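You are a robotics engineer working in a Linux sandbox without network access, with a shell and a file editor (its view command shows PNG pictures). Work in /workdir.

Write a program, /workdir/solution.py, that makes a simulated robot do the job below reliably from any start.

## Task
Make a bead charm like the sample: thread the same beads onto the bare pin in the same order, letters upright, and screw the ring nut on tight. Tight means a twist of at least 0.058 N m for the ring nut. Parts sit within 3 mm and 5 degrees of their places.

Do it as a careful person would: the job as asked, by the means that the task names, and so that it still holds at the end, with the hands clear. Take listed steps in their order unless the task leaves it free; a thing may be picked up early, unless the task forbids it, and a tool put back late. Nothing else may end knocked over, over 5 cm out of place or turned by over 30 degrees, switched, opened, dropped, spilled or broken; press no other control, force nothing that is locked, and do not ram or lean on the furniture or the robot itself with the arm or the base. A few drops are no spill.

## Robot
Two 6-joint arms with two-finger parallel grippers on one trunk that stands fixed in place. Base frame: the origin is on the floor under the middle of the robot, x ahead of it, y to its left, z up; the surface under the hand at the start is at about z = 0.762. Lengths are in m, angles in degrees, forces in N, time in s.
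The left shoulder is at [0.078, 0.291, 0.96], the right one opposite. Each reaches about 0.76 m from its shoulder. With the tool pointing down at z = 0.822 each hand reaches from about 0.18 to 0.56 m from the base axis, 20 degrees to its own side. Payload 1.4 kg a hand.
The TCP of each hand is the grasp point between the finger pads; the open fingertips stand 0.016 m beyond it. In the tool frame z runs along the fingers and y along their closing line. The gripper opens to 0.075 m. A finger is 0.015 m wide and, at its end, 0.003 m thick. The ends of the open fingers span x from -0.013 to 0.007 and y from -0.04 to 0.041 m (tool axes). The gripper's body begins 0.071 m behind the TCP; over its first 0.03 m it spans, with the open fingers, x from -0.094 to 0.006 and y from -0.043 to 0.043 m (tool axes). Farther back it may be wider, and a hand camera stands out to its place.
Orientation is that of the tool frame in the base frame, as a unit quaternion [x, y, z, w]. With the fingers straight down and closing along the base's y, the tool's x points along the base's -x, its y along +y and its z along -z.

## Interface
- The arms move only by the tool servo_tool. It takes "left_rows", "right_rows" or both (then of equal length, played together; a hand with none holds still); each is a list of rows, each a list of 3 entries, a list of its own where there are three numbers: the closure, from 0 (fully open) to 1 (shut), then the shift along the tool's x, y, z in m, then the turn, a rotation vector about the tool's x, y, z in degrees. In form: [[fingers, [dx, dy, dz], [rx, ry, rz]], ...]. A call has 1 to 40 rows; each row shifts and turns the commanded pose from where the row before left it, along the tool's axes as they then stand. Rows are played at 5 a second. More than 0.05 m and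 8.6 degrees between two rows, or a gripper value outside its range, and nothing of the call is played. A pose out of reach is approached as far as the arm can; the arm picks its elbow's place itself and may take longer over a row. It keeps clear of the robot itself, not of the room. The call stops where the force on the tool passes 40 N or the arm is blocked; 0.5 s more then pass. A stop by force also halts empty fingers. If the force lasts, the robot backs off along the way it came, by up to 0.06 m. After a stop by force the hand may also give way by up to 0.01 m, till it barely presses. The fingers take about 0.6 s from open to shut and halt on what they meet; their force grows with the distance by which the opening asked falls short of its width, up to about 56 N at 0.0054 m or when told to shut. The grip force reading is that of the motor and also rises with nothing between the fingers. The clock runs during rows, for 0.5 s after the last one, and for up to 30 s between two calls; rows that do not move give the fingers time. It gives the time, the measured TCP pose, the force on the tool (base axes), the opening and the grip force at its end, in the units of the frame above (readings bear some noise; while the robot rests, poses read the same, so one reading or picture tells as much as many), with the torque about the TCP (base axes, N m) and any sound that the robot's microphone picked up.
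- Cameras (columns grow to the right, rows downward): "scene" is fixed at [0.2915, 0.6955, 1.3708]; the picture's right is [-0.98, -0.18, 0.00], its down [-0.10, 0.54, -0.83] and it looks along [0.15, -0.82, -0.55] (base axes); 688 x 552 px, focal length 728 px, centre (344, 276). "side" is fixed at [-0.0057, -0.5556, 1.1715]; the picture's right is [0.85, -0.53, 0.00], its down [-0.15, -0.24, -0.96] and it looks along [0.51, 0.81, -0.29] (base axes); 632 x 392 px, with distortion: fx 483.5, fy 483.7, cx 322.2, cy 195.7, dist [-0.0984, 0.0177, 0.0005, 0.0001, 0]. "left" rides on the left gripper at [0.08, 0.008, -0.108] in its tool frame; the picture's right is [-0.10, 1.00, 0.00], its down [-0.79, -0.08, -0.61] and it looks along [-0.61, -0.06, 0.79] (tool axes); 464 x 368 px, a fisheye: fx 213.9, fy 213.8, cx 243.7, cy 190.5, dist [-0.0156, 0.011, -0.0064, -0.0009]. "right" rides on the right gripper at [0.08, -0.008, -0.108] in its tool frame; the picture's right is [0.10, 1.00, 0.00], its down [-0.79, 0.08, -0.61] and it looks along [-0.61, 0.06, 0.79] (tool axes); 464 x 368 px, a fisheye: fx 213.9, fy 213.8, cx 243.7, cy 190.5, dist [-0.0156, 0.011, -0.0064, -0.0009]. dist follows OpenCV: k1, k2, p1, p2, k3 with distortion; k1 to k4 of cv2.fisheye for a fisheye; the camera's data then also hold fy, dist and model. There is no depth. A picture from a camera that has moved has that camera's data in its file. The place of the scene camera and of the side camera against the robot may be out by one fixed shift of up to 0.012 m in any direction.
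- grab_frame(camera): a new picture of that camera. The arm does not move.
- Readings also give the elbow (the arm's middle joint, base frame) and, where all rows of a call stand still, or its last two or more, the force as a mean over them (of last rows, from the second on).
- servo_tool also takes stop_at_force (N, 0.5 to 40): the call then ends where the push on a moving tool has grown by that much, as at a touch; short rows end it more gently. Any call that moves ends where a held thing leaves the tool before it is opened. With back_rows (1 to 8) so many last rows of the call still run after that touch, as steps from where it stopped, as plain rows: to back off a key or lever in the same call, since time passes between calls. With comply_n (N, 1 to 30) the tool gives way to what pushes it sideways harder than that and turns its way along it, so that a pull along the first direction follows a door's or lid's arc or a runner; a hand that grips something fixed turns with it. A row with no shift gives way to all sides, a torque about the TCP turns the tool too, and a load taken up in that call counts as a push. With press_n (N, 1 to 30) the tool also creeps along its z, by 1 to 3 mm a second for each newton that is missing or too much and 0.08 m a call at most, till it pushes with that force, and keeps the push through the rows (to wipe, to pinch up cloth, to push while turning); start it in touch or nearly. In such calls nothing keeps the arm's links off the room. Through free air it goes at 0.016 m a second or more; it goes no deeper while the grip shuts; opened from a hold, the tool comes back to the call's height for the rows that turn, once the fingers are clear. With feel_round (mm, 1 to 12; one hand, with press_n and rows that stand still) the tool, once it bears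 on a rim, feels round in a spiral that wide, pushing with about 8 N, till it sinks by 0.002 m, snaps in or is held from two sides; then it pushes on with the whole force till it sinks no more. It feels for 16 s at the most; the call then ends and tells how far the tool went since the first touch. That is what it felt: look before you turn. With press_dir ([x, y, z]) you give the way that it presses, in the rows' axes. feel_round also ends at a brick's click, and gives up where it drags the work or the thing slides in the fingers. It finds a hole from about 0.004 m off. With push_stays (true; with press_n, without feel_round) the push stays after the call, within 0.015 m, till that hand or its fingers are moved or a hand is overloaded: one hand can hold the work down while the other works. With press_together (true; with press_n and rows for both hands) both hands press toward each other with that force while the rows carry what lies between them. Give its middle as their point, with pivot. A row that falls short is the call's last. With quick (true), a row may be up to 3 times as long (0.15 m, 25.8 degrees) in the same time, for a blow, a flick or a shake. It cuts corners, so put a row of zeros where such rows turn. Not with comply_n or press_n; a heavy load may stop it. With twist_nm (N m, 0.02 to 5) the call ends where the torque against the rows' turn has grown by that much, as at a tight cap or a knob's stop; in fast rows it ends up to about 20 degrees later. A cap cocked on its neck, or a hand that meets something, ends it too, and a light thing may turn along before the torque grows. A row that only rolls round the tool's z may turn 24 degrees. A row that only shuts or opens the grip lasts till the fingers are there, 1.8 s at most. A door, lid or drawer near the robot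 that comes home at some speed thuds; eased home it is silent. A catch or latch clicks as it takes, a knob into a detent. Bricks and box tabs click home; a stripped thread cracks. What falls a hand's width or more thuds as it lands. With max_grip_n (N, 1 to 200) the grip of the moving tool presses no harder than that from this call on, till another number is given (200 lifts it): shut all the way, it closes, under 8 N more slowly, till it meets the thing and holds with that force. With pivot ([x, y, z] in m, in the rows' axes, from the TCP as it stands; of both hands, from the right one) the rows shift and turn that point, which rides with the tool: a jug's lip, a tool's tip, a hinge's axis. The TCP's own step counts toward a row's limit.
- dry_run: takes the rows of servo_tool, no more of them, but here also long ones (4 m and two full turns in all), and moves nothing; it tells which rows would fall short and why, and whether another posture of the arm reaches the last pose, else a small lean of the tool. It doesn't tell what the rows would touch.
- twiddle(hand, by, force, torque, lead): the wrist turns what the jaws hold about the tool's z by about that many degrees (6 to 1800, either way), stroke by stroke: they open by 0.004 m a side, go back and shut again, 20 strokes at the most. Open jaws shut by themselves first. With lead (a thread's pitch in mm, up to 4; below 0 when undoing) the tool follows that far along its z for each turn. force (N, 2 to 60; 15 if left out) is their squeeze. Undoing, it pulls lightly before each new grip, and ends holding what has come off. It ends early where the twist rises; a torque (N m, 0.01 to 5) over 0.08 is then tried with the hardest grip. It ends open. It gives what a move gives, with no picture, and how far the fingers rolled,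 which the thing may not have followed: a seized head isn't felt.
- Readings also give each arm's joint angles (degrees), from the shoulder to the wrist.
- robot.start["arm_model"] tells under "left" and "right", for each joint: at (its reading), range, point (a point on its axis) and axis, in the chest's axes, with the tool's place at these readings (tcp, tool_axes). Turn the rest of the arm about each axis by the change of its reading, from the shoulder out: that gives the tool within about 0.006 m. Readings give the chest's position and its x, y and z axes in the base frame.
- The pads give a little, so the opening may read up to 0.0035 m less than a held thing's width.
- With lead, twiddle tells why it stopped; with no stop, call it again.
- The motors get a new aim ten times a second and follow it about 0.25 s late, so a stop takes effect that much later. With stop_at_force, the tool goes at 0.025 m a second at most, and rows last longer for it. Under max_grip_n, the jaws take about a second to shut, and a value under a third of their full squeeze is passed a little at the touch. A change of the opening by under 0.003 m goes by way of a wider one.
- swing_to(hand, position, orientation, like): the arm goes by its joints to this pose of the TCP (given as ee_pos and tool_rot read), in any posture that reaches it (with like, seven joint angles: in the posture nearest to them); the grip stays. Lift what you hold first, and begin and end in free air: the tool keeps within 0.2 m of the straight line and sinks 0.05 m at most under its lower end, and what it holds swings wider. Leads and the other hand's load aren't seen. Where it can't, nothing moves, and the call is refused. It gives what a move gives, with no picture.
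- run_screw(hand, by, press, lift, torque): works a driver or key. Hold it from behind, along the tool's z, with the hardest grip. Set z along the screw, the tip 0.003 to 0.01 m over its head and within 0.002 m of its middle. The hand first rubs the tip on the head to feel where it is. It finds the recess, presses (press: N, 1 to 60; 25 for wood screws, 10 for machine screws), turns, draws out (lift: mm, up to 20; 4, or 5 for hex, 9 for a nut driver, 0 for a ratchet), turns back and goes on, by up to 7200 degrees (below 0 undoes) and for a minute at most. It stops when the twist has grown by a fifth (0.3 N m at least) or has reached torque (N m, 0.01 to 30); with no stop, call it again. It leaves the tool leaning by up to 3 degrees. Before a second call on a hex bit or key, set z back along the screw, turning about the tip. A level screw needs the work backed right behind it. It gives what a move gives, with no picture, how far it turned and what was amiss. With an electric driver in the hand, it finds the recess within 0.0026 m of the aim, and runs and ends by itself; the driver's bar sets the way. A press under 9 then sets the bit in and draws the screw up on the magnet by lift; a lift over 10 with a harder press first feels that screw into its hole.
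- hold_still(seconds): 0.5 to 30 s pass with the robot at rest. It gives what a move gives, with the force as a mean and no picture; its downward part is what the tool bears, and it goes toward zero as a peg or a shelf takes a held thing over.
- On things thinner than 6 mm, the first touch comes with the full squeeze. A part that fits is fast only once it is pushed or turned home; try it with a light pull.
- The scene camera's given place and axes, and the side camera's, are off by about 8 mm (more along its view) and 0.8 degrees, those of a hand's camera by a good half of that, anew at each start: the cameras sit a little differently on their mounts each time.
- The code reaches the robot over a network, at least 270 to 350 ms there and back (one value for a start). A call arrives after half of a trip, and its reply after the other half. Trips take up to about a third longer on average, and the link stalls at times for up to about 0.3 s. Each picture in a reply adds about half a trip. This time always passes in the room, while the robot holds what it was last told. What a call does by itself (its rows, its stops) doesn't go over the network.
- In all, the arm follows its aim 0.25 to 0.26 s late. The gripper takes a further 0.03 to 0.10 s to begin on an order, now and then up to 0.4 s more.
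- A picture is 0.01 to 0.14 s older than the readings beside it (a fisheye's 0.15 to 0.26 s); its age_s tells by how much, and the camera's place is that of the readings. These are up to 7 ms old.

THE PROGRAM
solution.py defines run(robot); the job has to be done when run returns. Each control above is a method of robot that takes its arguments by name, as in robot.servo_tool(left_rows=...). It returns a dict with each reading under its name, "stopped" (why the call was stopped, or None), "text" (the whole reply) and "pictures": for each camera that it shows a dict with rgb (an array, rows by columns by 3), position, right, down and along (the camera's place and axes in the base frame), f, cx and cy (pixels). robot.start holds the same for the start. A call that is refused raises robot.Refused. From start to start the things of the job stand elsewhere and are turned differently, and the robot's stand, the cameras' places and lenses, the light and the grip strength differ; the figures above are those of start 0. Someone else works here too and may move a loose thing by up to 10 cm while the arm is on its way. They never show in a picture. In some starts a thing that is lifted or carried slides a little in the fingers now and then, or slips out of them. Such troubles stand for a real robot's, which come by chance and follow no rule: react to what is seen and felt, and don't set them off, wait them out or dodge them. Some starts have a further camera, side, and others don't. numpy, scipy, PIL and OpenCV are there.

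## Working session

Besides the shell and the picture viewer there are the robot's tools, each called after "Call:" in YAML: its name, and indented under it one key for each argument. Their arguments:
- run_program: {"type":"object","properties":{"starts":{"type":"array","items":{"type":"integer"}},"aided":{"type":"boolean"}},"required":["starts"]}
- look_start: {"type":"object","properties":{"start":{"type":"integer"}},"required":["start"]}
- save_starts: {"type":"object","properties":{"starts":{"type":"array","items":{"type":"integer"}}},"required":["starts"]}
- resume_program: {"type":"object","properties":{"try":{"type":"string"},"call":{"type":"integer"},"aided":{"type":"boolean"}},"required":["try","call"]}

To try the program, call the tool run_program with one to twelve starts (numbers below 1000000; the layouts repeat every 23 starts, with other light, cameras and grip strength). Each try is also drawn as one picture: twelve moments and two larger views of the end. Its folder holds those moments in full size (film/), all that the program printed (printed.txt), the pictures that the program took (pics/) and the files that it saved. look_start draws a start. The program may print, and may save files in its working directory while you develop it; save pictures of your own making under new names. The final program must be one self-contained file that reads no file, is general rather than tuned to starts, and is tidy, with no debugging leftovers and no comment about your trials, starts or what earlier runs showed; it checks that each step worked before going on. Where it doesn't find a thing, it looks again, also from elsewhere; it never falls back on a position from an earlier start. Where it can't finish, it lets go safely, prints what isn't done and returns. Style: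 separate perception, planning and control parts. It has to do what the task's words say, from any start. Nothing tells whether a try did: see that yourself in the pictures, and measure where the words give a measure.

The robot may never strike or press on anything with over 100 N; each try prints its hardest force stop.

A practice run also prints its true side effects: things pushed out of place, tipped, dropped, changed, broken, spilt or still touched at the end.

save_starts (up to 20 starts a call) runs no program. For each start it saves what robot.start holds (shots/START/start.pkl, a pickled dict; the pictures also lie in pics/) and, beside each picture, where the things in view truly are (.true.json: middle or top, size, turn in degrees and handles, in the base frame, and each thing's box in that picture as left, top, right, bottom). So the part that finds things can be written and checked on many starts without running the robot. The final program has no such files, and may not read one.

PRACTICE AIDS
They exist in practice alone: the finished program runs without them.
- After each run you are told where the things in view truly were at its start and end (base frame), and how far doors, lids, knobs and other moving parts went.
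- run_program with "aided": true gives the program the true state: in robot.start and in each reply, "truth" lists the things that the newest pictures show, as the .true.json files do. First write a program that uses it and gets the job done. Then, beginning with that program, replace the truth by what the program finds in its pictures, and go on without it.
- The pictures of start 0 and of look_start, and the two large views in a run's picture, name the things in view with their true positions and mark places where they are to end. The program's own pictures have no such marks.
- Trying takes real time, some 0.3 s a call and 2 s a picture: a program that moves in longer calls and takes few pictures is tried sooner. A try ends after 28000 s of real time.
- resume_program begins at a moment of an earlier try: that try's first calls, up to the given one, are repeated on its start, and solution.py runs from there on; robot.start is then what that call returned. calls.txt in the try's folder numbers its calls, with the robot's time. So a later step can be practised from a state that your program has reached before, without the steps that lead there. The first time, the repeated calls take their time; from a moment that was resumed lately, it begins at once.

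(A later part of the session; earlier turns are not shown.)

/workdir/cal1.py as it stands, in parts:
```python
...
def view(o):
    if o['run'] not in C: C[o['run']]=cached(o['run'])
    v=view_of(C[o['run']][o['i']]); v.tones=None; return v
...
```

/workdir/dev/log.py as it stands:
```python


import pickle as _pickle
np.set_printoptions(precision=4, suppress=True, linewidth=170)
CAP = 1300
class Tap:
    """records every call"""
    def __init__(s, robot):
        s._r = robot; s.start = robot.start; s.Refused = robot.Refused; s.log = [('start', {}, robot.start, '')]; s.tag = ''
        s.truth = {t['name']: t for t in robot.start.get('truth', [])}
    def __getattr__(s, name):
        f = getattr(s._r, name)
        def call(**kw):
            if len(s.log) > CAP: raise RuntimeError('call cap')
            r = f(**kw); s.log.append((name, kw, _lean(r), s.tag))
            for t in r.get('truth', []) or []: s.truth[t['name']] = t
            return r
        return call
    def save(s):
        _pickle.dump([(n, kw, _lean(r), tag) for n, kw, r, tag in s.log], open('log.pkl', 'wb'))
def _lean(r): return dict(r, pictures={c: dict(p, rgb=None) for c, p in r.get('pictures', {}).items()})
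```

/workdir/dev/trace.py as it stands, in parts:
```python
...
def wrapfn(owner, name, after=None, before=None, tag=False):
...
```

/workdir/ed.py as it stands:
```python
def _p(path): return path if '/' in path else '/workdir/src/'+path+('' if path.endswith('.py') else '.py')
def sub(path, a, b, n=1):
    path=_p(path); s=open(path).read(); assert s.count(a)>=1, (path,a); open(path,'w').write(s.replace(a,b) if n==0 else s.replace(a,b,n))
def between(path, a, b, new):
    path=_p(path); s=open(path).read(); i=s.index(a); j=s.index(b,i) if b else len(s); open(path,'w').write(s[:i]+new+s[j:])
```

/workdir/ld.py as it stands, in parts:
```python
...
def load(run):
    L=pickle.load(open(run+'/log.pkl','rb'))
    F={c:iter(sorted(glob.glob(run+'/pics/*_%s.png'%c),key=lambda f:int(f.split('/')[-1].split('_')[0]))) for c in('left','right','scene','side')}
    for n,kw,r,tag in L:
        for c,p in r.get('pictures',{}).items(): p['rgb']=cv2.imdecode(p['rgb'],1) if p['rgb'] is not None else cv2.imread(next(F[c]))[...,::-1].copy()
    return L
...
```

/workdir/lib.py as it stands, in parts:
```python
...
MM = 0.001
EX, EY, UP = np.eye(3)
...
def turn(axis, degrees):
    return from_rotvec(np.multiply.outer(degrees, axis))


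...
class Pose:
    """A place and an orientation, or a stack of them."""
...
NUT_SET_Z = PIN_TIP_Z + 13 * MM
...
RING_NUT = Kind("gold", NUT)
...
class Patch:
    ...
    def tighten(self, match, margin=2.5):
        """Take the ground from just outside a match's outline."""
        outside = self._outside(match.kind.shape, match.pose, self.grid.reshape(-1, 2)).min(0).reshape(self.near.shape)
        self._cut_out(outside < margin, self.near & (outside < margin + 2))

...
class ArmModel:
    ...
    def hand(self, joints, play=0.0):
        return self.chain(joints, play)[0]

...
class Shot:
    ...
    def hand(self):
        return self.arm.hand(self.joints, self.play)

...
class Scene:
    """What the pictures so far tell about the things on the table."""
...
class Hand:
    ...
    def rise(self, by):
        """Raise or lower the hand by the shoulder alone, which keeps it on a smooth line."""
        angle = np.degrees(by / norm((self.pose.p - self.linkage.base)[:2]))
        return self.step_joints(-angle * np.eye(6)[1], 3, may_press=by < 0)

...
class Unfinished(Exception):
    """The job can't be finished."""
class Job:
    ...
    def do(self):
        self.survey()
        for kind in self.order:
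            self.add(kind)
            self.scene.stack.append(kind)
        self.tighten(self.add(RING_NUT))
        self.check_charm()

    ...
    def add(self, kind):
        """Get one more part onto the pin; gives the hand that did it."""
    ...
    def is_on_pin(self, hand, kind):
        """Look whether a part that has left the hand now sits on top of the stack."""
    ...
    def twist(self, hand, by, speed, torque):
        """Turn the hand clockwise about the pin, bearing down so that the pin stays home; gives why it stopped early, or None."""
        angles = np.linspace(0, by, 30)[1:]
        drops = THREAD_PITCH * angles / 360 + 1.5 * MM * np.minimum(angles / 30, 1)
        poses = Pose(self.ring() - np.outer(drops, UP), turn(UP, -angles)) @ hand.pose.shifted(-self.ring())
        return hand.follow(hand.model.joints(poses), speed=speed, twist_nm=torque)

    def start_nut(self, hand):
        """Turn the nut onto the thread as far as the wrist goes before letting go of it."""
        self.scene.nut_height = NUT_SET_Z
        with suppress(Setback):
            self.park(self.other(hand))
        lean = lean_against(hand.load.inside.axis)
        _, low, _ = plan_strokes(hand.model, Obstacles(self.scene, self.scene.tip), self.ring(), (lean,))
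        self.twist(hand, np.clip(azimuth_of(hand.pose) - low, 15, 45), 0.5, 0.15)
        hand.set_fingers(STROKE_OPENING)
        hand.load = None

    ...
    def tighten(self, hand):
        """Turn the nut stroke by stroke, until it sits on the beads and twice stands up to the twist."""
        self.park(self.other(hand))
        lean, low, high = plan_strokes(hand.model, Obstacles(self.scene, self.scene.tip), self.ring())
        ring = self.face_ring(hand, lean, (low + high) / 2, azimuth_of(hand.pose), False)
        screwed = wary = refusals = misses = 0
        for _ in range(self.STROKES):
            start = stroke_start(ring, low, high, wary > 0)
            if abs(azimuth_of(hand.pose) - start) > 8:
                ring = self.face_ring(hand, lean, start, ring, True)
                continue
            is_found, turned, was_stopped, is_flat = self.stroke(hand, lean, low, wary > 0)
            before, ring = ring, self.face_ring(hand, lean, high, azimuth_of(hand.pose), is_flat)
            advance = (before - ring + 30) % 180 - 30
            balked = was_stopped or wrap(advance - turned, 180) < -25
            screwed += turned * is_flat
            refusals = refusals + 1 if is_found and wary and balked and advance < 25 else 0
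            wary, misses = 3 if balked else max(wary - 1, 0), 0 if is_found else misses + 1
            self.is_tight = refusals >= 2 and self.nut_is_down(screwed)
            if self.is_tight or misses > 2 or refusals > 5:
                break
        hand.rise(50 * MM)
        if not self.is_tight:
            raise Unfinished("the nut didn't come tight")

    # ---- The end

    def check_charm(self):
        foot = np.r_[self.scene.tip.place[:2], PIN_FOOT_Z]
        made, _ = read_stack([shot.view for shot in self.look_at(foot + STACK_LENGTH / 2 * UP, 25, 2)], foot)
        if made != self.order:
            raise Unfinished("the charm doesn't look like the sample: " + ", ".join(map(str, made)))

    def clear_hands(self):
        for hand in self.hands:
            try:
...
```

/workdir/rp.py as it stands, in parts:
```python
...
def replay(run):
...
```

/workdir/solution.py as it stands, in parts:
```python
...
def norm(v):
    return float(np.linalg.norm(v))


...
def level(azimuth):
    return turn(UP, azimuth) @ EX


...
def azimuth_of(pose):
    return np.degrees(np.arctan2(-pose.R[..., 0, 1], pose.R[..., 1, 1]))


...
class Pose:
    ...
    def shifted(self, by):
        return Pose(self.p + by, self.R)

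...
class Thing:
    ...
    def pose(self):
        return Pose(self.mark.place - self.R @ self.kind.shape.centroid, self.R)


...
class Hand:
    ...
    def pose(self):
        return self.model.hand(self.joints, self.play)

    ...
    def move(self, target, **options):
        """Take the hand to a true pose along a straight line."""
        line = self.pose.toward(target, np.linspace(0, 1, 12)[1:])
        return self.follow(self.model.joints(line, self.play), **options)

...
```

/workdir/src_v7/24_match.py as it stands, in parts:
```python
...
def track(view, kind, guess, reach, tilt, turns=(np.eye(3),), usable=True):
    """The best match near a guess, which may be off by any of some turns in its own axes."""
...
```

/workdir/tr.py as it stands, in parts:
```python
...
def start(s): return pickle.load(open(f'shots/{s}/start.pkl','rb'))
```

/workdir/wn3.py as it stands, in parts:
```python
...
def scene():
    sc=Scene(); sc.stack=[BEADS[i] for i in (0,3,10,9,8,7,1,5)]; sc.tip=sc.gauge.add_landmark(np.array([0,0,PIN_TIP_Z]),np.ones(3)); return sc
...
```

```bash
cd /workdir; cat > t2040.py <<'E'
import sys, lib, rp, numpy as np
from lib import *
run=sys.argv[1]
oldsee=Scene.see_nut
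def see(self,shot,az):
    middle = np.r_[self.tip.place[:2], self.nut_height]
    m = track(shot.view, RING_NUT, Pose(middle, turn(UP, az[0])), 4 * MM, 6, turn(UP, az - az[0]))
    r=oldsee(self,shot,az); print('see_nut',round(m.belief,2),round(m.gain,2),r,flush=True); return r
Scene.see_nut=see
oldheld=lib.see_held
def held(shot,kind,inside,doubt=False):
    r=oldheld(shot,kind,inside,doubt)
    if kind is RING_NUT: print('held','SAME' if r is inside else '',r.p*1000,r.axis*100,'open',round(shot.view.opening*1000,1),flush=True)
    return r
lib.see_held=held
oldm=Job.measure
def meas(self,hand,watch,shot=None):
    g=oldm(self,hand,watch,shot)
    if hand.load.kind is RING_NUT: print('  gap',g*1000,watch.has_caught,'inside',hand.load.inside.p*1000,hand.load.inside.axis*100,flush=True)
    return g
Job.measure=meas
try: rp.replay(run)
except Exception as e: print('exc',repr(e))
E
(timeout 400 python3 t2040.py runs/039_start2040 > t2040.out 2>&1 &) ; (timeout 400 python3 t2040.py runs/039_start2041 > t2041.out 2>&1 &);
python3 - <<'E'
import cv2, numpy as np, glob, os
d='runs/039_start2040/pics/'
fs=sorted(glob.glob(d+'*.png'), key=lambda f:int(os.path.basename(f).split('_')[0]))[-22:]
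t=[]
for f in fs:
    im=cv2.imread(f)
    cr=im[110:270,164:324][::-1,::-1]
    cr=cv2.resize(cr,None,fx=1.75,fy=1.75,interpolation=cv2.INTER_CUBIC).copy()
    cv2.putText(cr,os.path.basename(f),(3,14),0,.5,(0,0,255),1); t.append(cr)
while len(t)%6: t.append(np.zeros_like(t[0]))
cv2.imwrite('v2040.png',np.vstack([np.hstack(t[i:i+6]) for i in range(0,len(t),6)]))
E
grep -n "class GripPatch" -A60 src/24_match.py | cut -d- -f2- | cut -c1-190; nproc
```

```text
184:class GripPatch(Patch):
    """The window in which a resting camera sees the other hand's fingers and their load before a known backdrop."""
    RADIUS = 27 * MM

    def __init__(self, view, backdrop, centre, kind, opening):
        super().__init__(view, centre, self.RADIUS, HUES[kind.colour])
        self.kind = kind
        self.fingers = (finger_sections(opening, FINGER_Z[:6]) + np.array([0.7, 0.7, -0.5])[:, None, None] * MM * EX).reshape(2, -1, 3)
        gain = np.median(view.rgb[view.clear] / (backdrop.rgb[view.clear] + 0.1), axis=0)
        points = view.pose.apply(view.rays(self.pixels) * norm(centre - view.pose.p))
        self.backdrop = (gain * sample(backdrop.rgb, backdrop.project(points))) ** self.GAMMA / self.exposure

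    def _draw_fingers(self, hand):
        """Put the far finger before the backdrop and the near one before everything."""
        fingers = sorted(map(hand.apply, self.fingers), key=lambda points: norm(points[0] - self.view.pose.p))
        near, far = (self._cover(self._outside_hull(points, self.pixels))[:, None] for points in fingers)
        dark = np.median(self.colours[near[:, 0] >= 0.9 * near.max()], axis=0)
        self.ground, self.unveiled, self.veil = self.backdrop + far * (dark - self.backdrop), 1 - near, near * dark

    def fit(self, hand, inside, ray, reach):
        """The load's pose in the picture and in the hand, where it may have swivelled or sit elsewhere along a ray."""
        axes, handle = picture_axes(self.view, hand.p), inside.apply(self.kind.shape.handle)
        spread = np.array([reach, reach, 2.5 * MM, 0.7 * MM, 0.1, 15])
        steps = np.diag([0.1 * MM] * 4 + [0.03, 0.5])

        def held(change):
            return inside.turned(turn(EY, change[5]), handle).shifted(change[2] * ray)

        def drawn(change):
            self.blur, shifted = np.clip(self.BLUR + change[4], 0.6, 1.5), hand.shifted(change[:2] @ axes)
            self._draw_fingers(shifted)
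            return shifted @ held(change).shifted(change[3] * np.cross(EY, ray))

        def errors(change):
            return np.r_[self.misfit(self.kind, drawn(change)), change / spread]

        def best_of(changes):
            return min(changes, key=lambda change: norm(errors(change)))

        change = best_of(np.r_[axes @ shift, np.zeros(4)] for shift in scan_shifts(self.view, hand.p, reach))
        change, cost = descend(errors, best_of(change + slide * steps[2] for slide in range(-60, 61, 20)), steps[:5], 8)
        swivelled, swivelled_cost = descend(errors, best_of(change + swivel * steps[5] for swivel in range(-60, 61, 20)), steps, 6)
        if abs(swivelled[5]) > 6 and swivelled_cost < 0.7 * cost and self.kind.shape is not ROUND:
            change = swivelled
        return drawn(change), held(change)


def resting_turns(shape):
    """The ways in which a shape may lie, from pairs of a tilt and the period of its heading."""
    ways = {CUBE: ((0, 90), (20, 360), (180, 90), (90, 360)), NUT: ((0, 180), (90, 360)), BARREL: ((0, 1), (90, 180)),
            DISC: ((0, 1), (25, 360), (90, 180)), ROUND: ((0, 1), (45, 360), (90, 180))}[shape]
    stride = 30 if shape in (DISC, ROUND) else 15
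    return [turn(UP, azimuth) @ turn(EX, tilt) for tilt, period in ways for azimuth in range(0, period, stride)]


def lookalike_turns(shape):
    """Turns in a shape's own axes that leave its outline much the same."""
    if shape is NUT:
        return list(turn(UP, np.arange(0, 180, 30)))
    return [*turn(EX, (0, 90, 180, 270)), *turn(EY, (90, 270))] if shape in (CUBE, ROUND) else [np.eye(3)]

2
```

View /workdir/v2040.png

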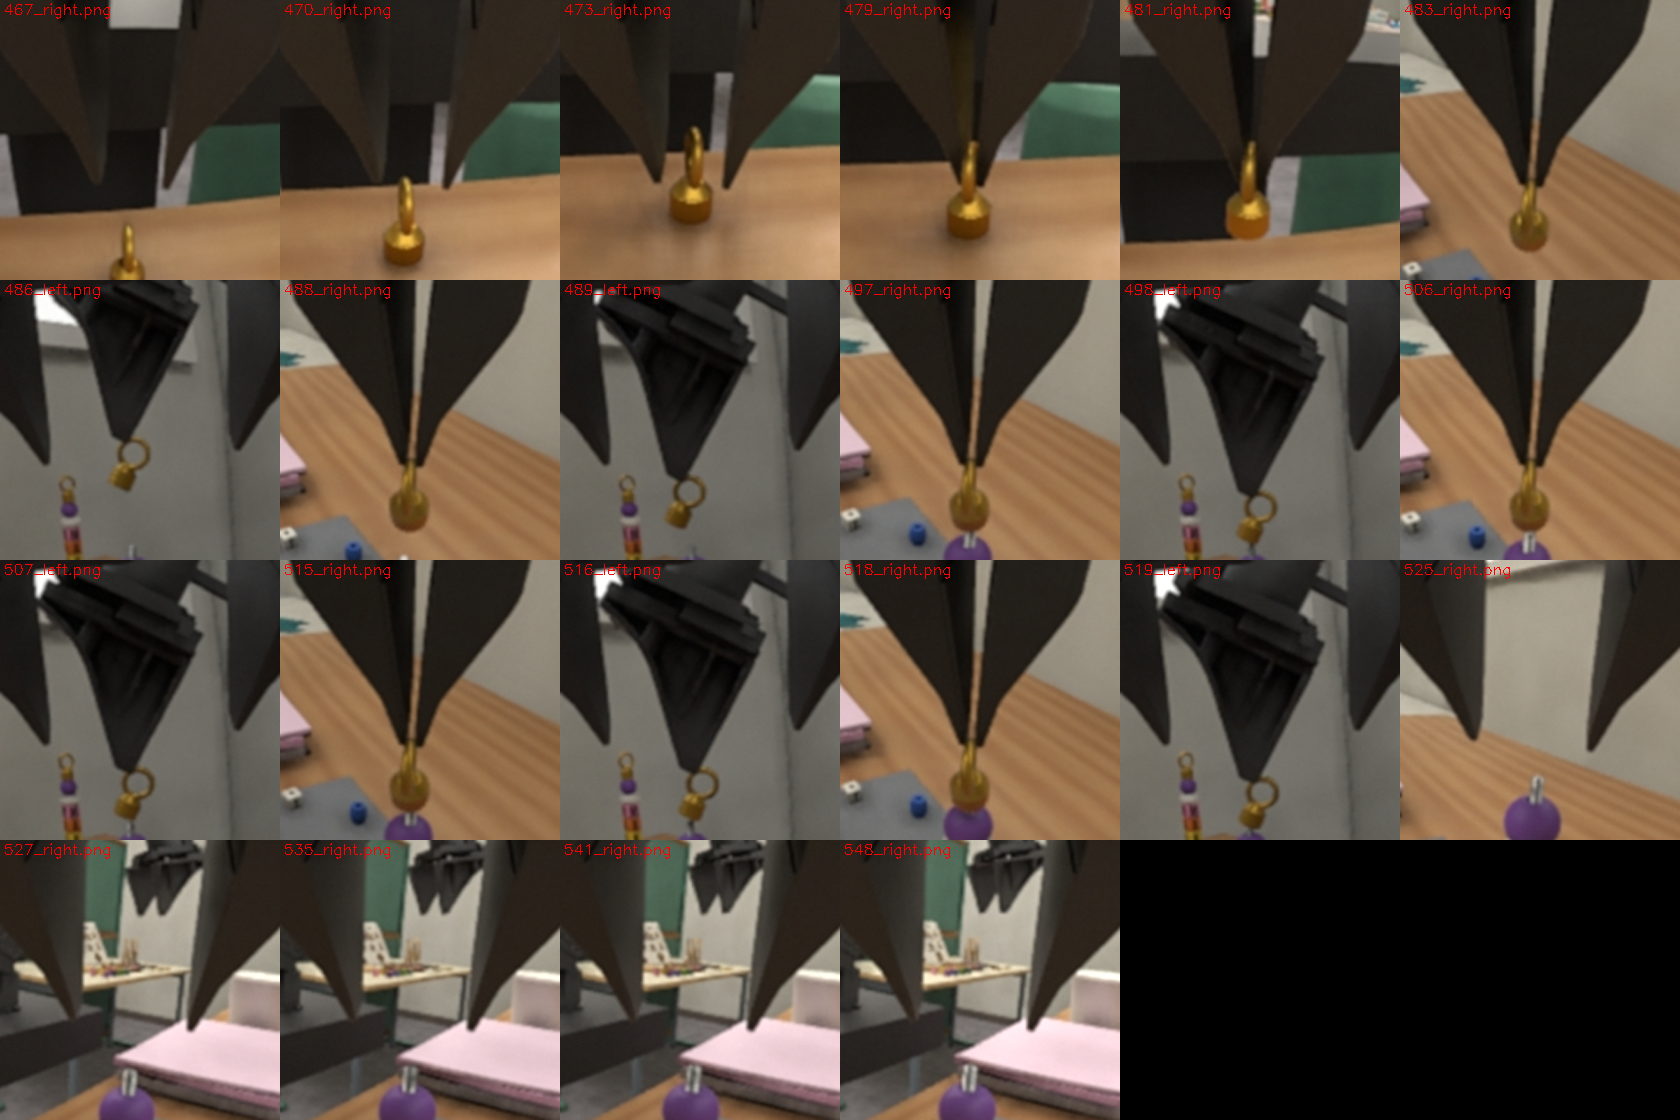

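```bash
cd /workdir; sleep 45; cat t2040.out; echo; cat t2041.out; grep -n "class Load" -A32 src/*.py | cut -d- -f3- | cut -c1-190; grep -n "def holds" -B1 -A10 src/*.py | cut -d- -f3- | cut -c1-190; grep -n "^def plan_threading" -A26 src/*.py | cut -d- -f3- | cut -c1-190; grep -n "^def plan_set_down" -A30 src/*.py | cut -d- -f3- | cut -c1-190; grep -n "NUT = \|^NUT" -A3 src/10_known.py | cut -c1-200
```

```text
exc FileNotFoundError(2, 'No such file or directory')

exc FileNotFoundError(2, 'No such file or directory')
src/50_control.py:14:class Load:
    """A part in a hand: its pose in the tool's axes and the grasp that took it."""
    kind: Kind
    inside: Pose
    grasp: Grasp

    @property
    def foot(self):
        return self.inside.apply(self.kind.shape.foot)

    @property
    def ball(self):
        return np.r_[self.inside.p, self.kind.shape.radius]


class Hand:
    """Moves one hand to true poses, making up for the arm's errors and for the friction in its joints."""
    FRICTION = np.array([0.17, 0.8, 0.55, 0.85, 0.45, 0.3])
    SLACK = np.array([0.12, 0.7, 0.3, 0.6, 0.3, 0.2])
    ROW_SHIFT, ROW_TURN, CALL_ROWS = 0.04, 7.0, 40
    TOUCH = 5.5

    def __init__(self, robot, side, gauge):
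        self.robot, self.side, self.gauge = robot, side, gauge
        start = robot.start
        self.linkage = Linkage(np.array(start["chest position"]) + (0.06, 0.3 * SIDES[side], 0))
        self.table_colour = table_colour(start["pictures"][side])
        camera = View(start["pictures"][side], FULL_OPENING, self.table_colour).pose
        self.model = gauge.add_arm(self.linkage, read_pose(start, side).inverse() @ camera)
        self.reply = start
        self.joints = self.linkage.joints(read_pose(start, side))
        self.lead = np.zeros(6)
        self.play = np.zeros(6)
    @property
src/50_control.py:59:    def holds(self):
        """Whether the fingers stand as far apart as their load is wide."""
        shape, grasp = self.load.kind.shape, self.load.grasp
        least = shape.width - 4.5 * MM if grasp.is_square and shape is not NUT else 2 * MM
        return least < self.opening < grasp.width + (3 if grasp.is_square else 5) * MM

    @property
    def bears_down(self):
        """Whether the hand presses on something under it."""
        return self.reply[f"{self.side}_contact_force"][2] > self.TOUCH

src/40_plan.py:205:def plan_threading(arm, obstacles, tip, shape, inside):
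    """The best pose of a hand that holds a part upright with its foot on the pin's tip, and its cost."""
    lean = lean_against(inside.axis)
    parts = Pose(np.tile(tip - shape.foot, (36, 1)), turn(UP, np.arange(0, 360, 10)))
    poses = parts @ inside.inverse()
    costs = posture_costs(arm, obstacles, poses, shape.width + 20 * MM, 25 * MM, 12, 1)
    costs += (wrap(azimuth_of(poses) - heading(tip - arm.linkage.base)) / 40) ** 2
    costs += ((lean - 36) / 22) ** 2 + (max(29 - lean, lean - 80, 0) / 2) ** 2
    return poses[np.argmin(costs)], costs.min()


def hover_pose(load, point, azimuth):
    """The pose of a hand at some azimuth that holds its load upright with its foot on a point."""
    R = tool_frame(azimuth, lean_against(load.inside.axis))
    R = shortest_turn(R @ load.inside.axis, UP) @ R
    return Pose(point - R @ load.foot, R)


HEADINGS = np.arange(-180, 181, 15)


def regrasp_costs(shape, holes, reach_costs=(HEADINGS / 80) ** 4):
    """For a part about to be let go with its hole in these directions: the risk of that, and the work then left.

    A part that is left lying has to be taken again from behind, which costs so much for each heading of its hole.
    """
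    tilts = np.degrees(np.arccos(np.clip(np.abs(holes[..., 2]) if shape.is_round else holes[..., 2], -1, 1)))
src/40_plan.py:257:def plan_set_down(arm, scene, shape, inside, near, used):
    """A hand pose that puts a held part down where and how it is best taken again, away from spots already used."""
    obstacles, opening, best = Obstacles(scene), opening_for(shape.width), (np.inf, None)
    azimuths, leans = (grid.ravel() for grid in np.meshgrid(np.arange(-135, 136, 15), LEANS))
    R = tool_frame(azimuths, leans)
    solid = np.vstack([inside.apply(shape.points), finger_sections(shape.width, FINGER_Z).reshape(-1, 3)])
    for spot, badness in islice(free_spots(arm, scene, obstacles, near, used), 16):
        if badness > best[0]:
            break
        from_behind = Pose(np.tile(spot + 12 * MM * UP, (len(HEADINGS), 1)), tool_frame(HEADINGS, -22))
        reach_costs = np.min([posture_costs(each, obstacles, from_behind, opening) for each in scene.gauge.arms], axis=0)
        heights = scene.ground(spot) + MM - (R[:, 2] @ solid.T).min(1)
        poses = Pose(np.c_[(spot - R @ inside.p)[:, :2], heights], R)
        costs = badness + posture_costs(arm, obstacles, poses, opening)
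        costs += regrasp_costs(shape, R @ inside.axis, ndimage.uniform_filter1d(np.minimum(reach_costs, 40), 3))
        best = min(best, (costs.min(), poses[np.argmin(costs)]), key=itemgetter(0))
    return best[1]


@dataclass(eq=False)
class Grasp:
    """An arm, its hand's pose at a part, the part's pose and its width between the fingers; only a square grasp can thread."""
    arm: ArmModel
    pose: Pose
    part: Pose
    width: float
    is_square: bool
    cost: float

    @property
    def opening(self):
15:NUT_SET_Z = PIN_TIP_Z + 13 * MM
16:NUT_ENTRY = 4.5 * MM
17-RING_MIDDLE, RING_RADIUS, WIRE_RADIUS = 6.2 * MM * UP, 9.3 * MM, 2.1 * MM
18-
19-
--
90:NUT = Shape("nut", 35 * MM, 23 * MM, (lathe([(8, -17.5), (8, -7)]), lathe([(8, -7), (3.1, -2)])),
91-            RING_MIDDLE + RING_RADIUS * turn(EY, np.arange(0, 360, 9)) @ EX, centroid=-4.5 * MM * UP)
92-
93-# log(R/G), log(B/G) and log brightness, each against that of the table top
--
138:RING_NUT = Kind("gold", NUT)
139-
140-
141-def kinds_of(hue):
```

```bash
cd /workdir; cat mk.sh; cat ld.py; ls *.py | tr '\n' ' '; ls dbg* tail* 2>/dev/null; cat runs/039_start2040/pics/000_right.json | head -c 600
```

```text
cd /workdir; cat src/*.py > lib.py; F=""; for n in "$@"; do F="$F dev/$n.py"; done; cat lib.py dev/log.py $F > solution.py
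import glob,pickle,cv2,numpy as np
def load(run):
    L=pickle.load(open(run+'/log.pkl','rb'))
    F={c:iter(sorted(glob.glob(run+'/pics/*_%s.png'%c),key=lambda f:int(f.split('/')[-1].split('_')[0]))) for c in('left','right','scene','side')}
    for n,kw,r,tag in L:
        for c,p in r.get('pictures',{}).items(): p['rgb']=cv2.imdecode(p['rgb'],1) if p['rgb'] is not None else cv2.imread(next(F[c]))[...,::-1].copy()
    return L
import glob
from lib import *
np.set_printoptions(precision=2,suppress=True,linewidth=170)
RUNS=sorted(glob.glob('runs/005_*')+glob.glob('runs/006_*'),key=lambda r:int(r.split('start')[1]))
def raw(run):
    "start reply, [(side, picture, last reply, tag, truth)]"
    L=load(run); last=L[0][2]; out=[]; T={t['name']:t for t in last.get('truth',[])}
    for n,kw,r,tag in L[1:]:
        if 'left_ee_pos' in r: last=r
        for t in r.get('truth',[]) or []: T[t['name']]=t
        for c,p in r.get('pictures',{}).items(): out.append((c,p,last,tag,dict(T)))
    return L[0][2],out
import lib as _lib
_View=_lib.View
class View(_View):
    def __init__(s,p,o,t=None): super().__init__(p,o,table_colour(p) if t is None else t)
an1.py an10.py an11.py an12.py an13.py an14.py an15.py an16.py an17.py an18.py an2.py an3.py an4.py an5.py an6.py an7.py an8.py an9.py cal0.py cal1.py ch.py cl.py cm.py cs.py cs2.py dr.py dr2.py dr3.py dr4.py dr5.py e1.py e2.py ed.py el.py ev1.py ev2.py ev3.py explib.py fake.py fe.py fin.py fin2.py fr.py g1.py g2.py g3.py g4.py g5.py g6.py g7.py g8.py g9.py kin.py kin0.py lay.py ld.py lib.py lib_v5.py m18.py mk_truth.py mont.py mt.py n1.py n2.py n3.py n4.py n5.py plot.py prep.py pt.py pt2.py pt3.py pt4.py pt5.py pv.py pv2.py rg.py rp.py sol_v6.py sol_v7.py solution.py st.py t1.py t2.py t2040.py t3.py t4.py t5.py t6.py tr.py tw.py tz.py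 v1.py w1.py w2.py w3.py w4.py w5.py w6.py wd.py we.py we2.py we3.py we4.py wn.py wn2.py wn3.py wn4.py {"position": [0.3195, -0.3072, 0.9906], "right": [-0.1108, 0.9938, -0.0112], "down": [0.7734, 0.0933, 0.6271], "along": [0.6242, 0.0608, -0.7789], "f": 213.9, "cx": 243.7, "cy": 190.5, "fy": 213.8, "dist": [-0.0156, 0.011, -0.0064, -0.0009], "model": "fisheye", "age_s": 0.234}
```

```bash
cd /workdir; ls dev; cat dev/log.py; cat dev/trace.py; for f in dev/*.py; do grep -l -i "drop\|slip" $f; done; head -c 300 runs/039_start2040/pics/000_left.json
```

```text
aid.py
aid2.py
e10.py
e11.py
e3.py
e4.py
e5.py
e6.py
e7.py
e8.py
e9.py
log.py
m13.py
trace.py


import pickle as _pickle
np.set_printoptions(precision=4, suppress=True, linewidth=170)
CAP = 1300
class Tap:
    """records every call"""
    def __init__(s, robot):
        s._r = robot; s.start = robot.start; s.Refused = robot.Refused; s.log = [('start', {}, robot.start, '')]; s.tag = ''
        s.truth = {t['name']: t for t in robot.start.get('truth', [])}
    def __getattr__(s, name):
        f = getattr(s._r, name)
        def call(**kw):
            if len(s.log) > CAP: raise RuntimeError('call cap')
            r = f(**kw); s.log.append((name, kw, _lean(r), s.tag))
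            for t in r.get('truth', []) or []: s.truth[t['name']] = t
            return r
        return call
    def save(s):
        _pickle.dump([(n, kw, _lean(r), tag) for n, kw, r, tag in s.log], open('log.pkl', 'wb'))
def _lean(r): return dict(r, pictures={c: dict(p, rgb=None) for c, p in r.get('pictures', {}).items()})
import time as _time, traceback as _tb
_f = open('notes.txt', 'w')
TAP = None; JOB = None; _stack = []
def _fmt(x):
    if isinstance(x, np.ndarray): return ','.join('%.1f' % v for v in x.ravel())
    if isinstance(x, (float, np.floating)): return '%.2f' % x
    return str(x)
def say(*a): print(*map(_fmt, a), file=_f, flush=True)
def now(): return max(r.get('t', 0) for _, _, r, _ in TAP.log[-3:])
def tru(kind):
    t = TAP.truth.get(str(kind)); return t
def tc(kind):
    t = tru(kind); return np.array(t['centre']) if t else np.full(3, np.nan)
def tys(kind):
    t = tru(kind); return 'y%.0f t%.0f' % (t['yaw'], t['tilt']) if t else ''
def ttip(): return np.r_[tc('charm pin')[:2], PIN_TIP_Z]
def tilt_of(R): return np.degrees(np.arccos(np.clip(R[2, 2], -1, 1)))
def wrapfn(owner, name, after=None, before=None, tag=False):
    f = owner[name] if isinstance(owner, dict) else getattr(owner, name)
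    def g(*a, **k):
        if tag: _stack.append(name); TAP.tag = '/'.join(_stack)
        if before: before(*a, **k)
        try: r = f(*a, **k)
        except (Setback, Unfinished) as e:
            if not getattr(e, 'told', 0): say('!!', name, type(e).__name__, e); e.told = 1
            raise
        finally:
            if tag: _stack.pop(); TAP.tag = '/'.join(_stack)
        if after: after(r, *a, **k)
        return r
    if isinstance(owner, dict): owner[name] = g
    else: setattr(owner, name, g)
G = globals()
def _surveyed(r, job):
    sc = job.scene; say('survey t', now(), 'tip', (sc.tip.place - ttip())[:2] * 1e3, ''.join(k.letter or k.colour[0] for k in job.order), 'things', len(sc.things), 'missing', [str(k) for k in job.order + [RING_NUT] if not sc.find(k)])
def _grasp(g, arms, sc, th, like=None, un=()):
    say(' plan', 'LR'[arms.index(g.arm)], 'az %.0f lean %.0f%s eff %.0f cost %.1f' % (azimuth_of(g.pose), np.degrees(np.arcsin(g.pose.axis @ level(azimuth_of(g.pose)))), ('r%.0f' % np.degrees(np.arcsin(g.pose.R[2, 1])) if abs(g.pose.R[2, 1]) > .01 else '') + '*' * (not g.is_square), lean_against(right_way_up(th.kind.shape, g.pose.inverse() @ th.pose).axis), g.cost), 'at', th.pose.p * 1e3, 'err', (th.pose.p - tc(th.kind)) * 1e3, 'y%.0f t%.0f' % (heading(th.R[:, 0]), tilt_of(th.R)), '/', tys(th.kind), 'B', th.belief)
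_last = {}
def _held(r, shot, kind, inside, doubt=False):
    m = _fits[1]; P = shot.hand @ r
    if r is inside or norm(r.p - inside.p) > 1.2 * MM or angle_between(r.axis, inside.axis) > 3 or doubt:
        say('  held', 'UNSEEN' if r is inside else (r.p - inside.p) * 1e3, 'turn %.0f t%.0f' % (angle_between(r.axis, inside.axis), tilt_of(P.R)), '/', tys(kind), 'B', m.gain, 'cost', np.array([f.cost for f in _fits[1:]]).round(), 'op', shot.view.opening * 1e3)
_fits = []
wrapfn(Patch, 'refine', lambda r, *a, **k: _fits.append(r))
def _relerr(job, hand):
    "believed minus true place of the load against the tip: depth, side, up"
    ld = hand.load; e = ((hand.pose @ ld.inside).p - job.scene.tip.place) - (tc(ld.kind) - ttip())
    return turn(UP, -azimuth_of(hand.pose)) @ e * 1e3
DATA = []
def npics(): return sum(len(e[2].get('pictures', {})) for e in TAP.log[1:])
def _pose(P): return (P.p.copy(), P.R.copy())
def _premeasure(w, view, shot, seen, kind, inside):
    DATA.append(dict(kind=(BEADS + [RING_NUT]).index(kind), pic=npics() - 1, back=_last['back'], wcam=_pose(w.backdrop.pose), hcam=_pose(shot.view.pose), hand=_pose(shot.hand), mount=_pose(shot.arm.mount), wmount=_pose(_last['wmount']),
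        inside=_pose(inside), tip=w.tip.copy(), aim=w.aim.copy(), knows=w.knows_height, seen=seen.copy(), lost=seen is w.aim, opening=shot.view.opening, truth=tru(kind), pin=tru('charm pin')))
wrapfn(Watch, 'measure', before=_premeasure)
def _measure(r, job, hand, watch, shot=None):
    k = hand.load.kind; Z = turn(UP, -azimuth_of(hand.pose)); d = DATA[-1]; ins = hand.load.inside
    true = tc(k) + hand.pose.R @ ins.R @ k.shape.foot - ttip()
    say('   gap', _stack[-1][:4], Z @ r * 1e3, 'err', Z @ (r - true) * 1e3, 'slide %.1f swiv %.0f' % (norm(ins.p - d['inside'][0]) * 1e3, angle_between(ins.axis, d['inside'][1][:, 2])), 't%.0f' % tilt_of(hand.pose.R @ ins.R), tys(k), 'pin t%.0f' % tru('charm pin')['tilt'], 'LOST' * d['lost'], 'n', len(TAP.log))
def _posted(w, job, hand, skip):
    _last.update(back=npics() - 1, wmount=job.other(hand).model.mount); v = w.backdrop.pose.p - w.tip
    say('  watch d %.0f aside %.0f' % (norm(v) * 1e3, wrap(heading(-v) - azimuth_of(hand.pose))), 'off', (w.tip - job.scene.tip.place) * 1e3, 'clar', _last.get('tip', 0))
def _ring(r, job, hand, lean, az, guess, sure): say('  ring az %.0f guess %.0f+-%.0f ring %.0f' % (az, guess % 180, 0 if sure else 90, r % 180), '/ %.0f' % (tru(RING_NUT)['yaw'] % 180 if tru(RING_NUT) else -1), 'z', job.scene.nut_height * 1e3, tc(RING_NUT)[2] * 1e3, 'B', _last['track'].belief)
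def _twist(r, job, hand, by, speed, tq): say('  twist by %.0f' % by, 'end %.0f' % azimuth_of(hand.pose), 'op', _last['op'], hand.opening * 1e3, 'F', hand.reply[hand.side + '_grasp_force'], (r or '')[:70][28:])
wrapfn(Job, 'survey', _surveyed, tag=True)
wrapfn(Job, 'add', before=lambda job, k: say('==', k, 't', now(), 'cpu %.0f' % _time.process_time()))
for _n in ('approach', 'pick', 'line_up', 'hover', 'is_on_pin', 'thread', 'drop_bead', 'start_nut', 'tighten', 'check_charm', 'travel', 'check_load'): wrapfn(Job, _n, tag=_n not in ('travel', 'check_load'))
for _n in ('set_down', 'recover', 'look_at', 'sweep', 'jog', 'confirm'): wrapfn(Job, _n, before=lambda *a, n=_n: 'survey' in _stack[:1] and n == 'sweep' or say(' >', n), tag=True)
wrapfn(G, 'plan_grasp', _grasp)
def _route(r, arm, ob, start, goal, op, load=None):
    path = np.vstack([np.linspace(a, b, 30) for a, b in zip([start] + r, r)]); g = np.minimum(*[x[:, 0] for x in ob.arm_gaps(arm, path, op, load)])
    if g.min() < min(0.025, 0.8 * g[0], 0.8 * g[-1]): say('  ROUTE', len(r), np.array([g[0], g.min(), g[-1]]) * 1e3)
wrapfn(G, 'plan_route', _route)
wrapfn(G, 'track', lambda r, *a, **k: _last.update(track=r))
wrapfn(G, 'find_pin_tip', lambda r, *a, **k: _last.update(tip=r[1]))
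wrapfn(G, 'see_held', _held, lambda *a, **k: _fits.clear())
wrapfn(G, 'stack_evidence', lambda r, v, k, f: say('  stack', r, 'true z', tc(k)[2] * 1e3, tys(k)))
wrapfn(G, 'read_stack', lambda r, *a: say(' read', ''.join(k.letter or k.colour[0] for k in r[0]), r[1]))
wrapfn(G, 'plan_strokes', lambda r, *a: say(' range', np.array(r)))
wrapfn(Scene, 'inspect', lambda r, sc, shot, th: th in sc.things or say(' gone'))
wrapfn(Scene, 'follow_up', lambda r, sc, shot, th: say('  follow', r, 'err', (th.pose.p - tc(th.kind)) * 1e3, 'y%.0f t%.0f' % (heading(th.R[:, 0]), tilt_of(th.R)), 'B', _last['track'].belief))
wrapfn(Hand, 'ease_off', before=lambda h: h.bears_down and say('  TOUCH', h.reply[h.side + '_contact_force'][2]))
wrapfn(HoleSearch, 'best', lambda r, s: say('  aim', np.array([norm(r) * 1e3])))
wrapfn(Job, 'measure', _measure)
wrapfn(Job, 'post_watch', _posted, tag=True)
wrapfn(Job, 'face_ring', _ring, tag=True)
wrapfn(Job, 'twist', _twist, before=lambda job, hand, *a: _last.update(op=hand.opening * 1e3))
_run = run
def run(robot):
    global TAP
    TAP = Tap(robot)
    try: _run(TAP)
    except Exception as e: say('EXC', repr(e) if 'call cap' in repr(e) else _tb.format_exc()[-700:]); print('EXC', repr(e)[:100])
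    finally: say('end t', now(), 'calls', len(TAP.log), 'cpu %.0f' % _time.process_time()); TAP.save(); _pickle.dump(DATA, open('data.pkl', 'wb'))
dev/trace.py
{"position": [0.2131, 0.1746, 1.1297], "right": [0.0979, 0.9952, 0.0059], "down": [0.7783, -0.0803, 0.6227], "along": [0.6202, -0.0564, -0.7824], "f": 213.9, "cx": 243.7, "cy": 190.5, "fy": 213.8, "dist": [-0.0156, 0.011, -0.0064, -0.0009], "model": "fisheye", "age_s": 0.213}
```

```bash
cd /workdir; python3 - <<'E'
from ed import *
sub('60_job','''        self.tighten(self.add(RING_NUT))
        self.check_charm()''','''        self.fit_nut()
        self.check_charm()''')
sub('60_job','''        self.scene.nut_height = NUT_SET_Z
        with suppress(Setback):''','''        self.scene.nut_height = NUT_SET_Z
        self.last_seen[RING_NUT] = np.r_[self.scene.tip.place[:2], Scene.BEAD_Z]
        with suppress(Setback):''')
sub('60_job','''        """Turn the nut stroke by stroke, until it sits on the beads and twice stands up to the twist."""''',
'''        """Turn the nut stroke by stroke, until it sits on the beads and twice stands up to the twist.

        Gives False if the fingers no longer find it.
        """''')
sub('60_job','''        hand.rise(50 * MM)
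        if not self.is_tight:
            raise Unfinished("the nut didn't come tight")
''','''        hand.rise(50 * MM)
        return misses <= 2

    def fit_nut(self):
        """Put the nut on and tighten it; one that has come off is sought and put on anew."""
        hand = None
        for _ in range(3):
            if hand is None or not self.is_on_pin(hand, RING_NUT):
                hand = self.add(RING_NUT)
            if self.tighten(hand):
                break
        if not self.is_tight:
            raise Unfinished("the nut didn't come tight")
''')
E
sh build.sh; diff lib.py sol_v7.py
```

```text
2071c2071
<         self.fit_nut()
---
>         self.tighten(self.add(RING_NUT))
2469d2468
<         self.last_seen[RING_NUT] = np.r_[self.scene.tip.place[:2], Scene.BEAD_Z]
2507,2510c2506
<         """Turn the nut stroke by stroke, until it sits on the beads and twice stands up to the twist.
< 
<         Gives False if the fingers no longer find it.
<         """
---
>         """Turn the nut stroke by stroke, until it sits on the beads and twice stands up to the twist."""
2531,2540d2526
<         return misses <= 2
< 
<     def fit_nut(self):
<         """Put the nut on and tighten it; one that has come off is sought and put on anew."""
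<         hand = None
<         for _ in range(3):
<             if hand is None or not self.is_on_pin(hand, RING_NUT):
<                 hand = self.add(RING_NUT)
<             if self.tighten(hand):
<                 break
```

```bash
cd /workdir; cat > dev/drop.py <<'E'
_dropped = []
def _drop(job, hand):
    if _dropped or norm(np.array(TAP.start['pictures']['left']['position']) - (0.2131, 0.1746, 1.1297)) < 0.001: return
    _dropped.append(1); say('INDUCED DROP')
    hand.rise(12 * MM)
    hand.move(hand.pose.shifted(14 * MM * level(azimuth_of(hand.pose) + 1e5 * hand.pose.p[0] % 360)), speed=0.2)
wrapfn(Job, 'start_nut', before=_drop)
wrapfn(Job, 'is_on_pin', lambda r, job, hand, kind: say(' is_on_pin', kind, r, 'B', _last['track'].belief))
E
sh mk.sh trace drop; python3 -m py_compile solution.py && echo ok
```

```text
ok
```

Call:
run_program:
  starts: [2040,2041,2043,2045]
  aided: true

```text
start 2040: the program ran to its end; ended at 1106 s after 569 calls; force stops 0; side effects: none; picture: runs/040_start2040/film.png
truly, at the start (base frame, m): black disc bead middle [0.453, 0.01, 0.768], turned -24.0 degrees; teal barrel bead middle [0.584, 0.087, 0.773], turned 18.0 degrees; green letter bead middle [0.25, 0.26, 0.771], turned -34.0 degrees; yellow letter bead middle [0.288, 0.083, 0.771], turned 92.0 degrees; orange letter bead middle [0.508, 0.017, 0.771], turned -89.0 degrees; pink letter bead middle [0.388, -0.065, 0.771], turned -131.0 degrees; white disc bead middle [0.247, 0.065, 0.768], turned 13.0 degrees; purple round bead middle [0.242, 0.314, 0.771], turned -93.0 degrees; ring nut middle [0.256, 0.01, 0.779], turned 177.0 degrees; yellow disc bead middle [0.303, 0.175, 0.774], turned -90.0 degrees; red round bead middle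 [0.358, 0.23, 0.777], turned -91.0 degrees; charm pin middle [0.41, 0.055, 0.855], turned -90.0 degrees; bead board middle [0.385, 0.23, 0.765], turned -90.0 degrees; white letter bead middle [0.413, 0.285, 0.777], turned -82.0 degrees; blue barrel bead middle [0.468, 0.23, 0.779], turned -99.0 degrees; sample charm middle [0.634, -0.024, 0.866], turned -96.0 degrees
truly, at the end (base frame, m): black disc bead middle [0.41, 0.055, 0.796], turned -83.0 degrees; teal barrel bead middle [0.41, 0.055, 0.813], turned -30.0 degrees; green letter bead middle [0.411, 0.055, 0.833], turned -140.0 degrees; yellow letter bead middle [0.41, 0.056, 0.851], turned 129.0 degrees; orange letter bead middle [0.41, 0.056, 0.869], turned -101.0 degrees; pink letter bead middle [0.41, 0.056, 0.887], turned -143.0 degrees; white disc bead middle [0.41, 0.056, 0.902], turned 63.0 degrees; purple round bead middle [0.41, 0.056, 0.917], turned 113.0 degrees; ring nut middle [0.41, 0.055, 0.944], turned -6.0 degrees; folder middle [0.345, 0.529, 0.81], turned -88.0 degrees; folder middle [0.345, 0.533, 0.8], turned -93.0 degrees; folder middle [0.345, 0.551, 0.79], turned -85.0 degrees; folder middle [0.345, 0.541, 0.778], turned -92.0 degrees; folder middle [0.345, 0.545, 0.766], turned -87.0 degrees; white letter bead middle [0.413, 0.285, 0.777], turned -82.0 degrees; red round bead middle [0.358, 0.23, 0.777], turned -91.0 degrees
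The charm is made and its nut is tight.

start 2041: the program ran to its end; ended at 1223 s after 657 calls; force stops 0; side effects: none; picture: runs/040_start2041/film.png
truly, at the start (base frame, m): black disc bead middle [0.384, -0.028, 0.768], turned -117.0 degrees; teal barrel bead middle [0.52, -0.085, 0.773], turned 14.0 degrees; green letter bead middle [0.364, -0.166, 0.771], turned -142.0 degrees; yellow letter bead middle [0.366, -0.078, 0.771], turned -82.0 degrees; orange letter bead middle [0.697, -0.034, 0.771], turned -156.0 degrees; pink letter bead middle [0.332, -0.064, 0.771], turned 87.0 degrees; white disc bead middle [0.514, 0.079, 0.774], turned -127.0 degrees; purple round bead middle [0.413, -0.11, 0.771], turned 140.0 degrees; ring nut middle [0.516, -0.133, 0.779], turned 172.0 degrees; yellow disc bead middle [0.353, 0.075, 0.774], turned -90.0 degrees; red round bead middle [0.408, 0.13, 0.777], turned -91.0 degrees; charm pin middle [0.46, -0.045, 0.855], turned -90.0 degrees; bead board middle [0.435, 0.13, 0.765], turned -90.0 degrees; white letter bead middle [0.463, 0.185, 0.777], turned -82.0 degrees; blue barrel bead middle [0.518, 0.13, 0.779], turned -99.0 degrees; folder middle [0.395, 0.429, 0.81], turned -88.0 degrees
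truly, at the end (base frame, m): black disc bead middle [0.46, -0.045, 0.796], turned -177.0 degrees; teal barrel bead middle [0.46, -0.045, 0.813], turned -40.0 degrees; green letter bead middle [0.461, -0.045, 0.833], turned -134.0 degrees; yellow letter bead middle [0.46, -0.045, 0.851], turned -154.0 degrees; orange letter bead middle [0.46, -0.045, 0.869], turned -155.0 degrees; pink letter bead middle [0.46, -0.045, 0.887], turned 124.0 degrees; white disc bead middle [0.46, -0.046, 0.902], turned -129.0 degrees; purple round bead middle [0.46, -0.046, 0.917], turned 111.0 degrees; ring nut middle [0.46, -0.045, 0.944], turned 137.0 degrees; folder middle [0.395, 0.429, 0.81], turned -88.0 degrees; folder middle [0.395, 0.433, 0.8], turned -93.0 degrees; folder middle [0.395, 0.451, 0.79], turned -85.0 degrees; folder middle [0.395, 0.441, 0.778], turned -92.0 degrees; folder middle [0.395, 0.445, 0.766], turned -87.0 degrees; paste tub lid middle [0.41, 0.702, 0.908], turned -90.0 degrees; paste tub middle [0.41, 0.702, 0.836], turned -90.0 degrees
The charm is made and its nut is tight.

start 2043: the program ran to its end; ended at 1289 s after 653 calls; force stops 0; side effects: none; picture: runs/040_start2043/film.png
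truly, at the start (base frame, m): black disc bead middle [0.458, -0.2, 0.768], turned 86.0 degrees; teal barrel bead middle [0.413, -0.12, 0.773], turned 61.0 degrees; green letter bead middle [0.371, -0.251, 0.771], turned -1.0 degrees; yellow letter bead middle [0.322, 0.186, 0.771], turned -78.0 degrees; orange letter bead middle [0.387, 0.127, 0.777], turned 172.0 degrees; pink letter bead middle [0.476, -0.058, 0.773], turned 85.0 degrees; white disc bead middle [0.66, 0.159, 0.768], turned 108.0 degrees; purple round bead middle [0.392, 0.012, 0.777], turned 162.0 degrees; ring nut middle [0.533, -0.151, 0.779], turned 160.0 degrees; yellow disc bead middle [0.332, 0.014, 0.774], turned -91.0 degrees; red round bead middle [0.388, 0.069, 0.777], turned -92.0 degrees; charm pin middle [0.46, -0.095, 0.855], turned -90.0 degrees; bead board middle [0.415, 0.068, 0.765], turned -91.0 degrees; white letter bead middle [0.444, 0.123, 0.777], turned -83.0 degrees; blue barrel bead middle [0.498, 0.067, 0.779], turned -100.0 degrees; sample charm middle [0.629, -0.176, 0.866], turned -115.0 degrees
truly, at the end (base frame, m): black disc bead middle [0.46, -0.095, 0.796], turned 82.0 degrees; teal barrel bead middle [0.46, -0.095, 0.813], turned 49.0 degrees; green letter bead middle [0.46, -0.095, 0.833], turned 12.0 degrees; yellow letter bead middle [0.46, -0.095, 0.851], turned -178.0 degrees; orange letter bead middle [0.46, -0.095, 0.869], turned 102.0 degrees; pink letter bead middle [0.46, -0.095, 0.887], turned 9.0 degrees; white disc bead middle [0.46, -0.095, 0.902], turned 42.0 degrees; purple round bead middle [0.46, -0.095, 0.917], turned 99.0 degrees; ring nut middle [0.46, -0.095, 0.944], turned 143.0 degrees; paste tub lid middle [0.41, 0.652, 0.908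], turned -90.0 degrees; folder middle [0.395, 0.379, 0.81], turned -88.0 degrees; folder middle [0.395, 0.383, 0.8], turned -93.0 degrees; folder middle [0.395, 0.401, 0.79], turned -85.0 degrees; folder middle [0.395, 0.391, 0.778], turned -92.0 degrees; folder middle [0.395, 0.395, 0.766], turned -87.0 degrees; paste tub middle [0.41, 0.652, 0.836], turned -90.0 degrees
The charm is made and its nut is tight.

start 2045: the program ran to its end; ended at 1211 s after 729 calls; force stops 0; side effects: none; picture: runs/040_start2045/film.png
truly, at the start (base frame, m): black disc bead middle [0.35, -0.11, 0.768], turned -25.0 degrees; teal barrel bead middle [0.42, 0.006, 0.773], turned 10.0 degrees; green letter bead middle [0.683, 0.28, 0.771], turned -109.0 degrees; yellow letter bead middle [0.351, 0.18, 0.771], turned -44.0 degrees; orange letter bead middle [0.498, -0.131, 0.771], turned -37.0 degrees; pink letter bead middle [0.404, -0.061, 0.771], turned -104.0 degrees; white disc bead middle [0.43, -0.151, 0.768], turned 43.0 degrees; purple round bead middle [0.415, 0.179, 0.777], turned -105.0 degrees; ring nut middle [0.667, 0.176, 0.779], turned -25.0 degrees; folder middle [0.445, 0.479, 0.81], turned -88.0 degrees; folder middle [0.445, 0.483, 0.8], turned -93.0 degrees; folder middle [0.445, 0.501, 0.79], turned -85.0 degrees; folder middle [0.445, 0.491, 0.778], turned -92.0 degrees; folder middle [0.445, 0.495, 0.766], turned -87.0 degrees; paste tub lid middle [0.46, 0.752, 0.908], turned -90.0 degrees; paste tub middle [0.46, 0.752, 0.836], turned -90.0 degrees
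truly, at the end (base frame, m): black disc bead middle [0.51, 0.005, 0.796], turned -59.0 degrees; teal barrel bead middle [0.509, 0.005, 0.813], turned -95.0 degrees; green letter bead middle [0.51, 0.005, 0.833], turned -156.0 degrees; yellow letter bead middle [0.51, 0.005, 0.851], turned 172.0 degrees; orange letter bead middle [0.51, 0.005, 0.869], turned -99.0 degrees; pink letter bead middle [0.51, 0.005, 0.887], turned 173.0 degrees; white disc bead middle [0.51, 0.005, 0.902], turned 8.0 degrees; purple round bead middle [0.51, 0.005, 0.917], turned -166.0 degrees; ring nut middle [0.51, 0.005, 0.944], turned -68.0 degrees; folder middle [0.445, 0.479, 0.81], turned -88.0 degrees; folder middle [0.445, 0.483, 0.8], turned -93.0 degrees; folder middle [0.445, 0.501, 0.79], turned -85.0 degrees; folder middle [0.445, 0.491, 0.778], turned -92.0 degrees; folder middle [0.445, 0.495, 0.766], turned -87.0 degrees; paste tub lid middle [0.46, 0.752, 0.908], turned -90.0 degrees; sample charm middle [0.592, -0.11, 0.866], turned -81.0 degrees
The charm is made and its nut is tight.
```

```bash
cd /workdir; cp lib.py solution.py; for s in 2040 2041 2043 2045; do echo "#### $s"; sed -n '/== gold/,$p' runs/040_start$s/notes.txt | grep -v "^  ring\|^  twist\|follow\|  aim" | cut -c1-150 | head -70; done
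```

```text
#### 2040
#### 2041
#### 2043
#### 2045
```

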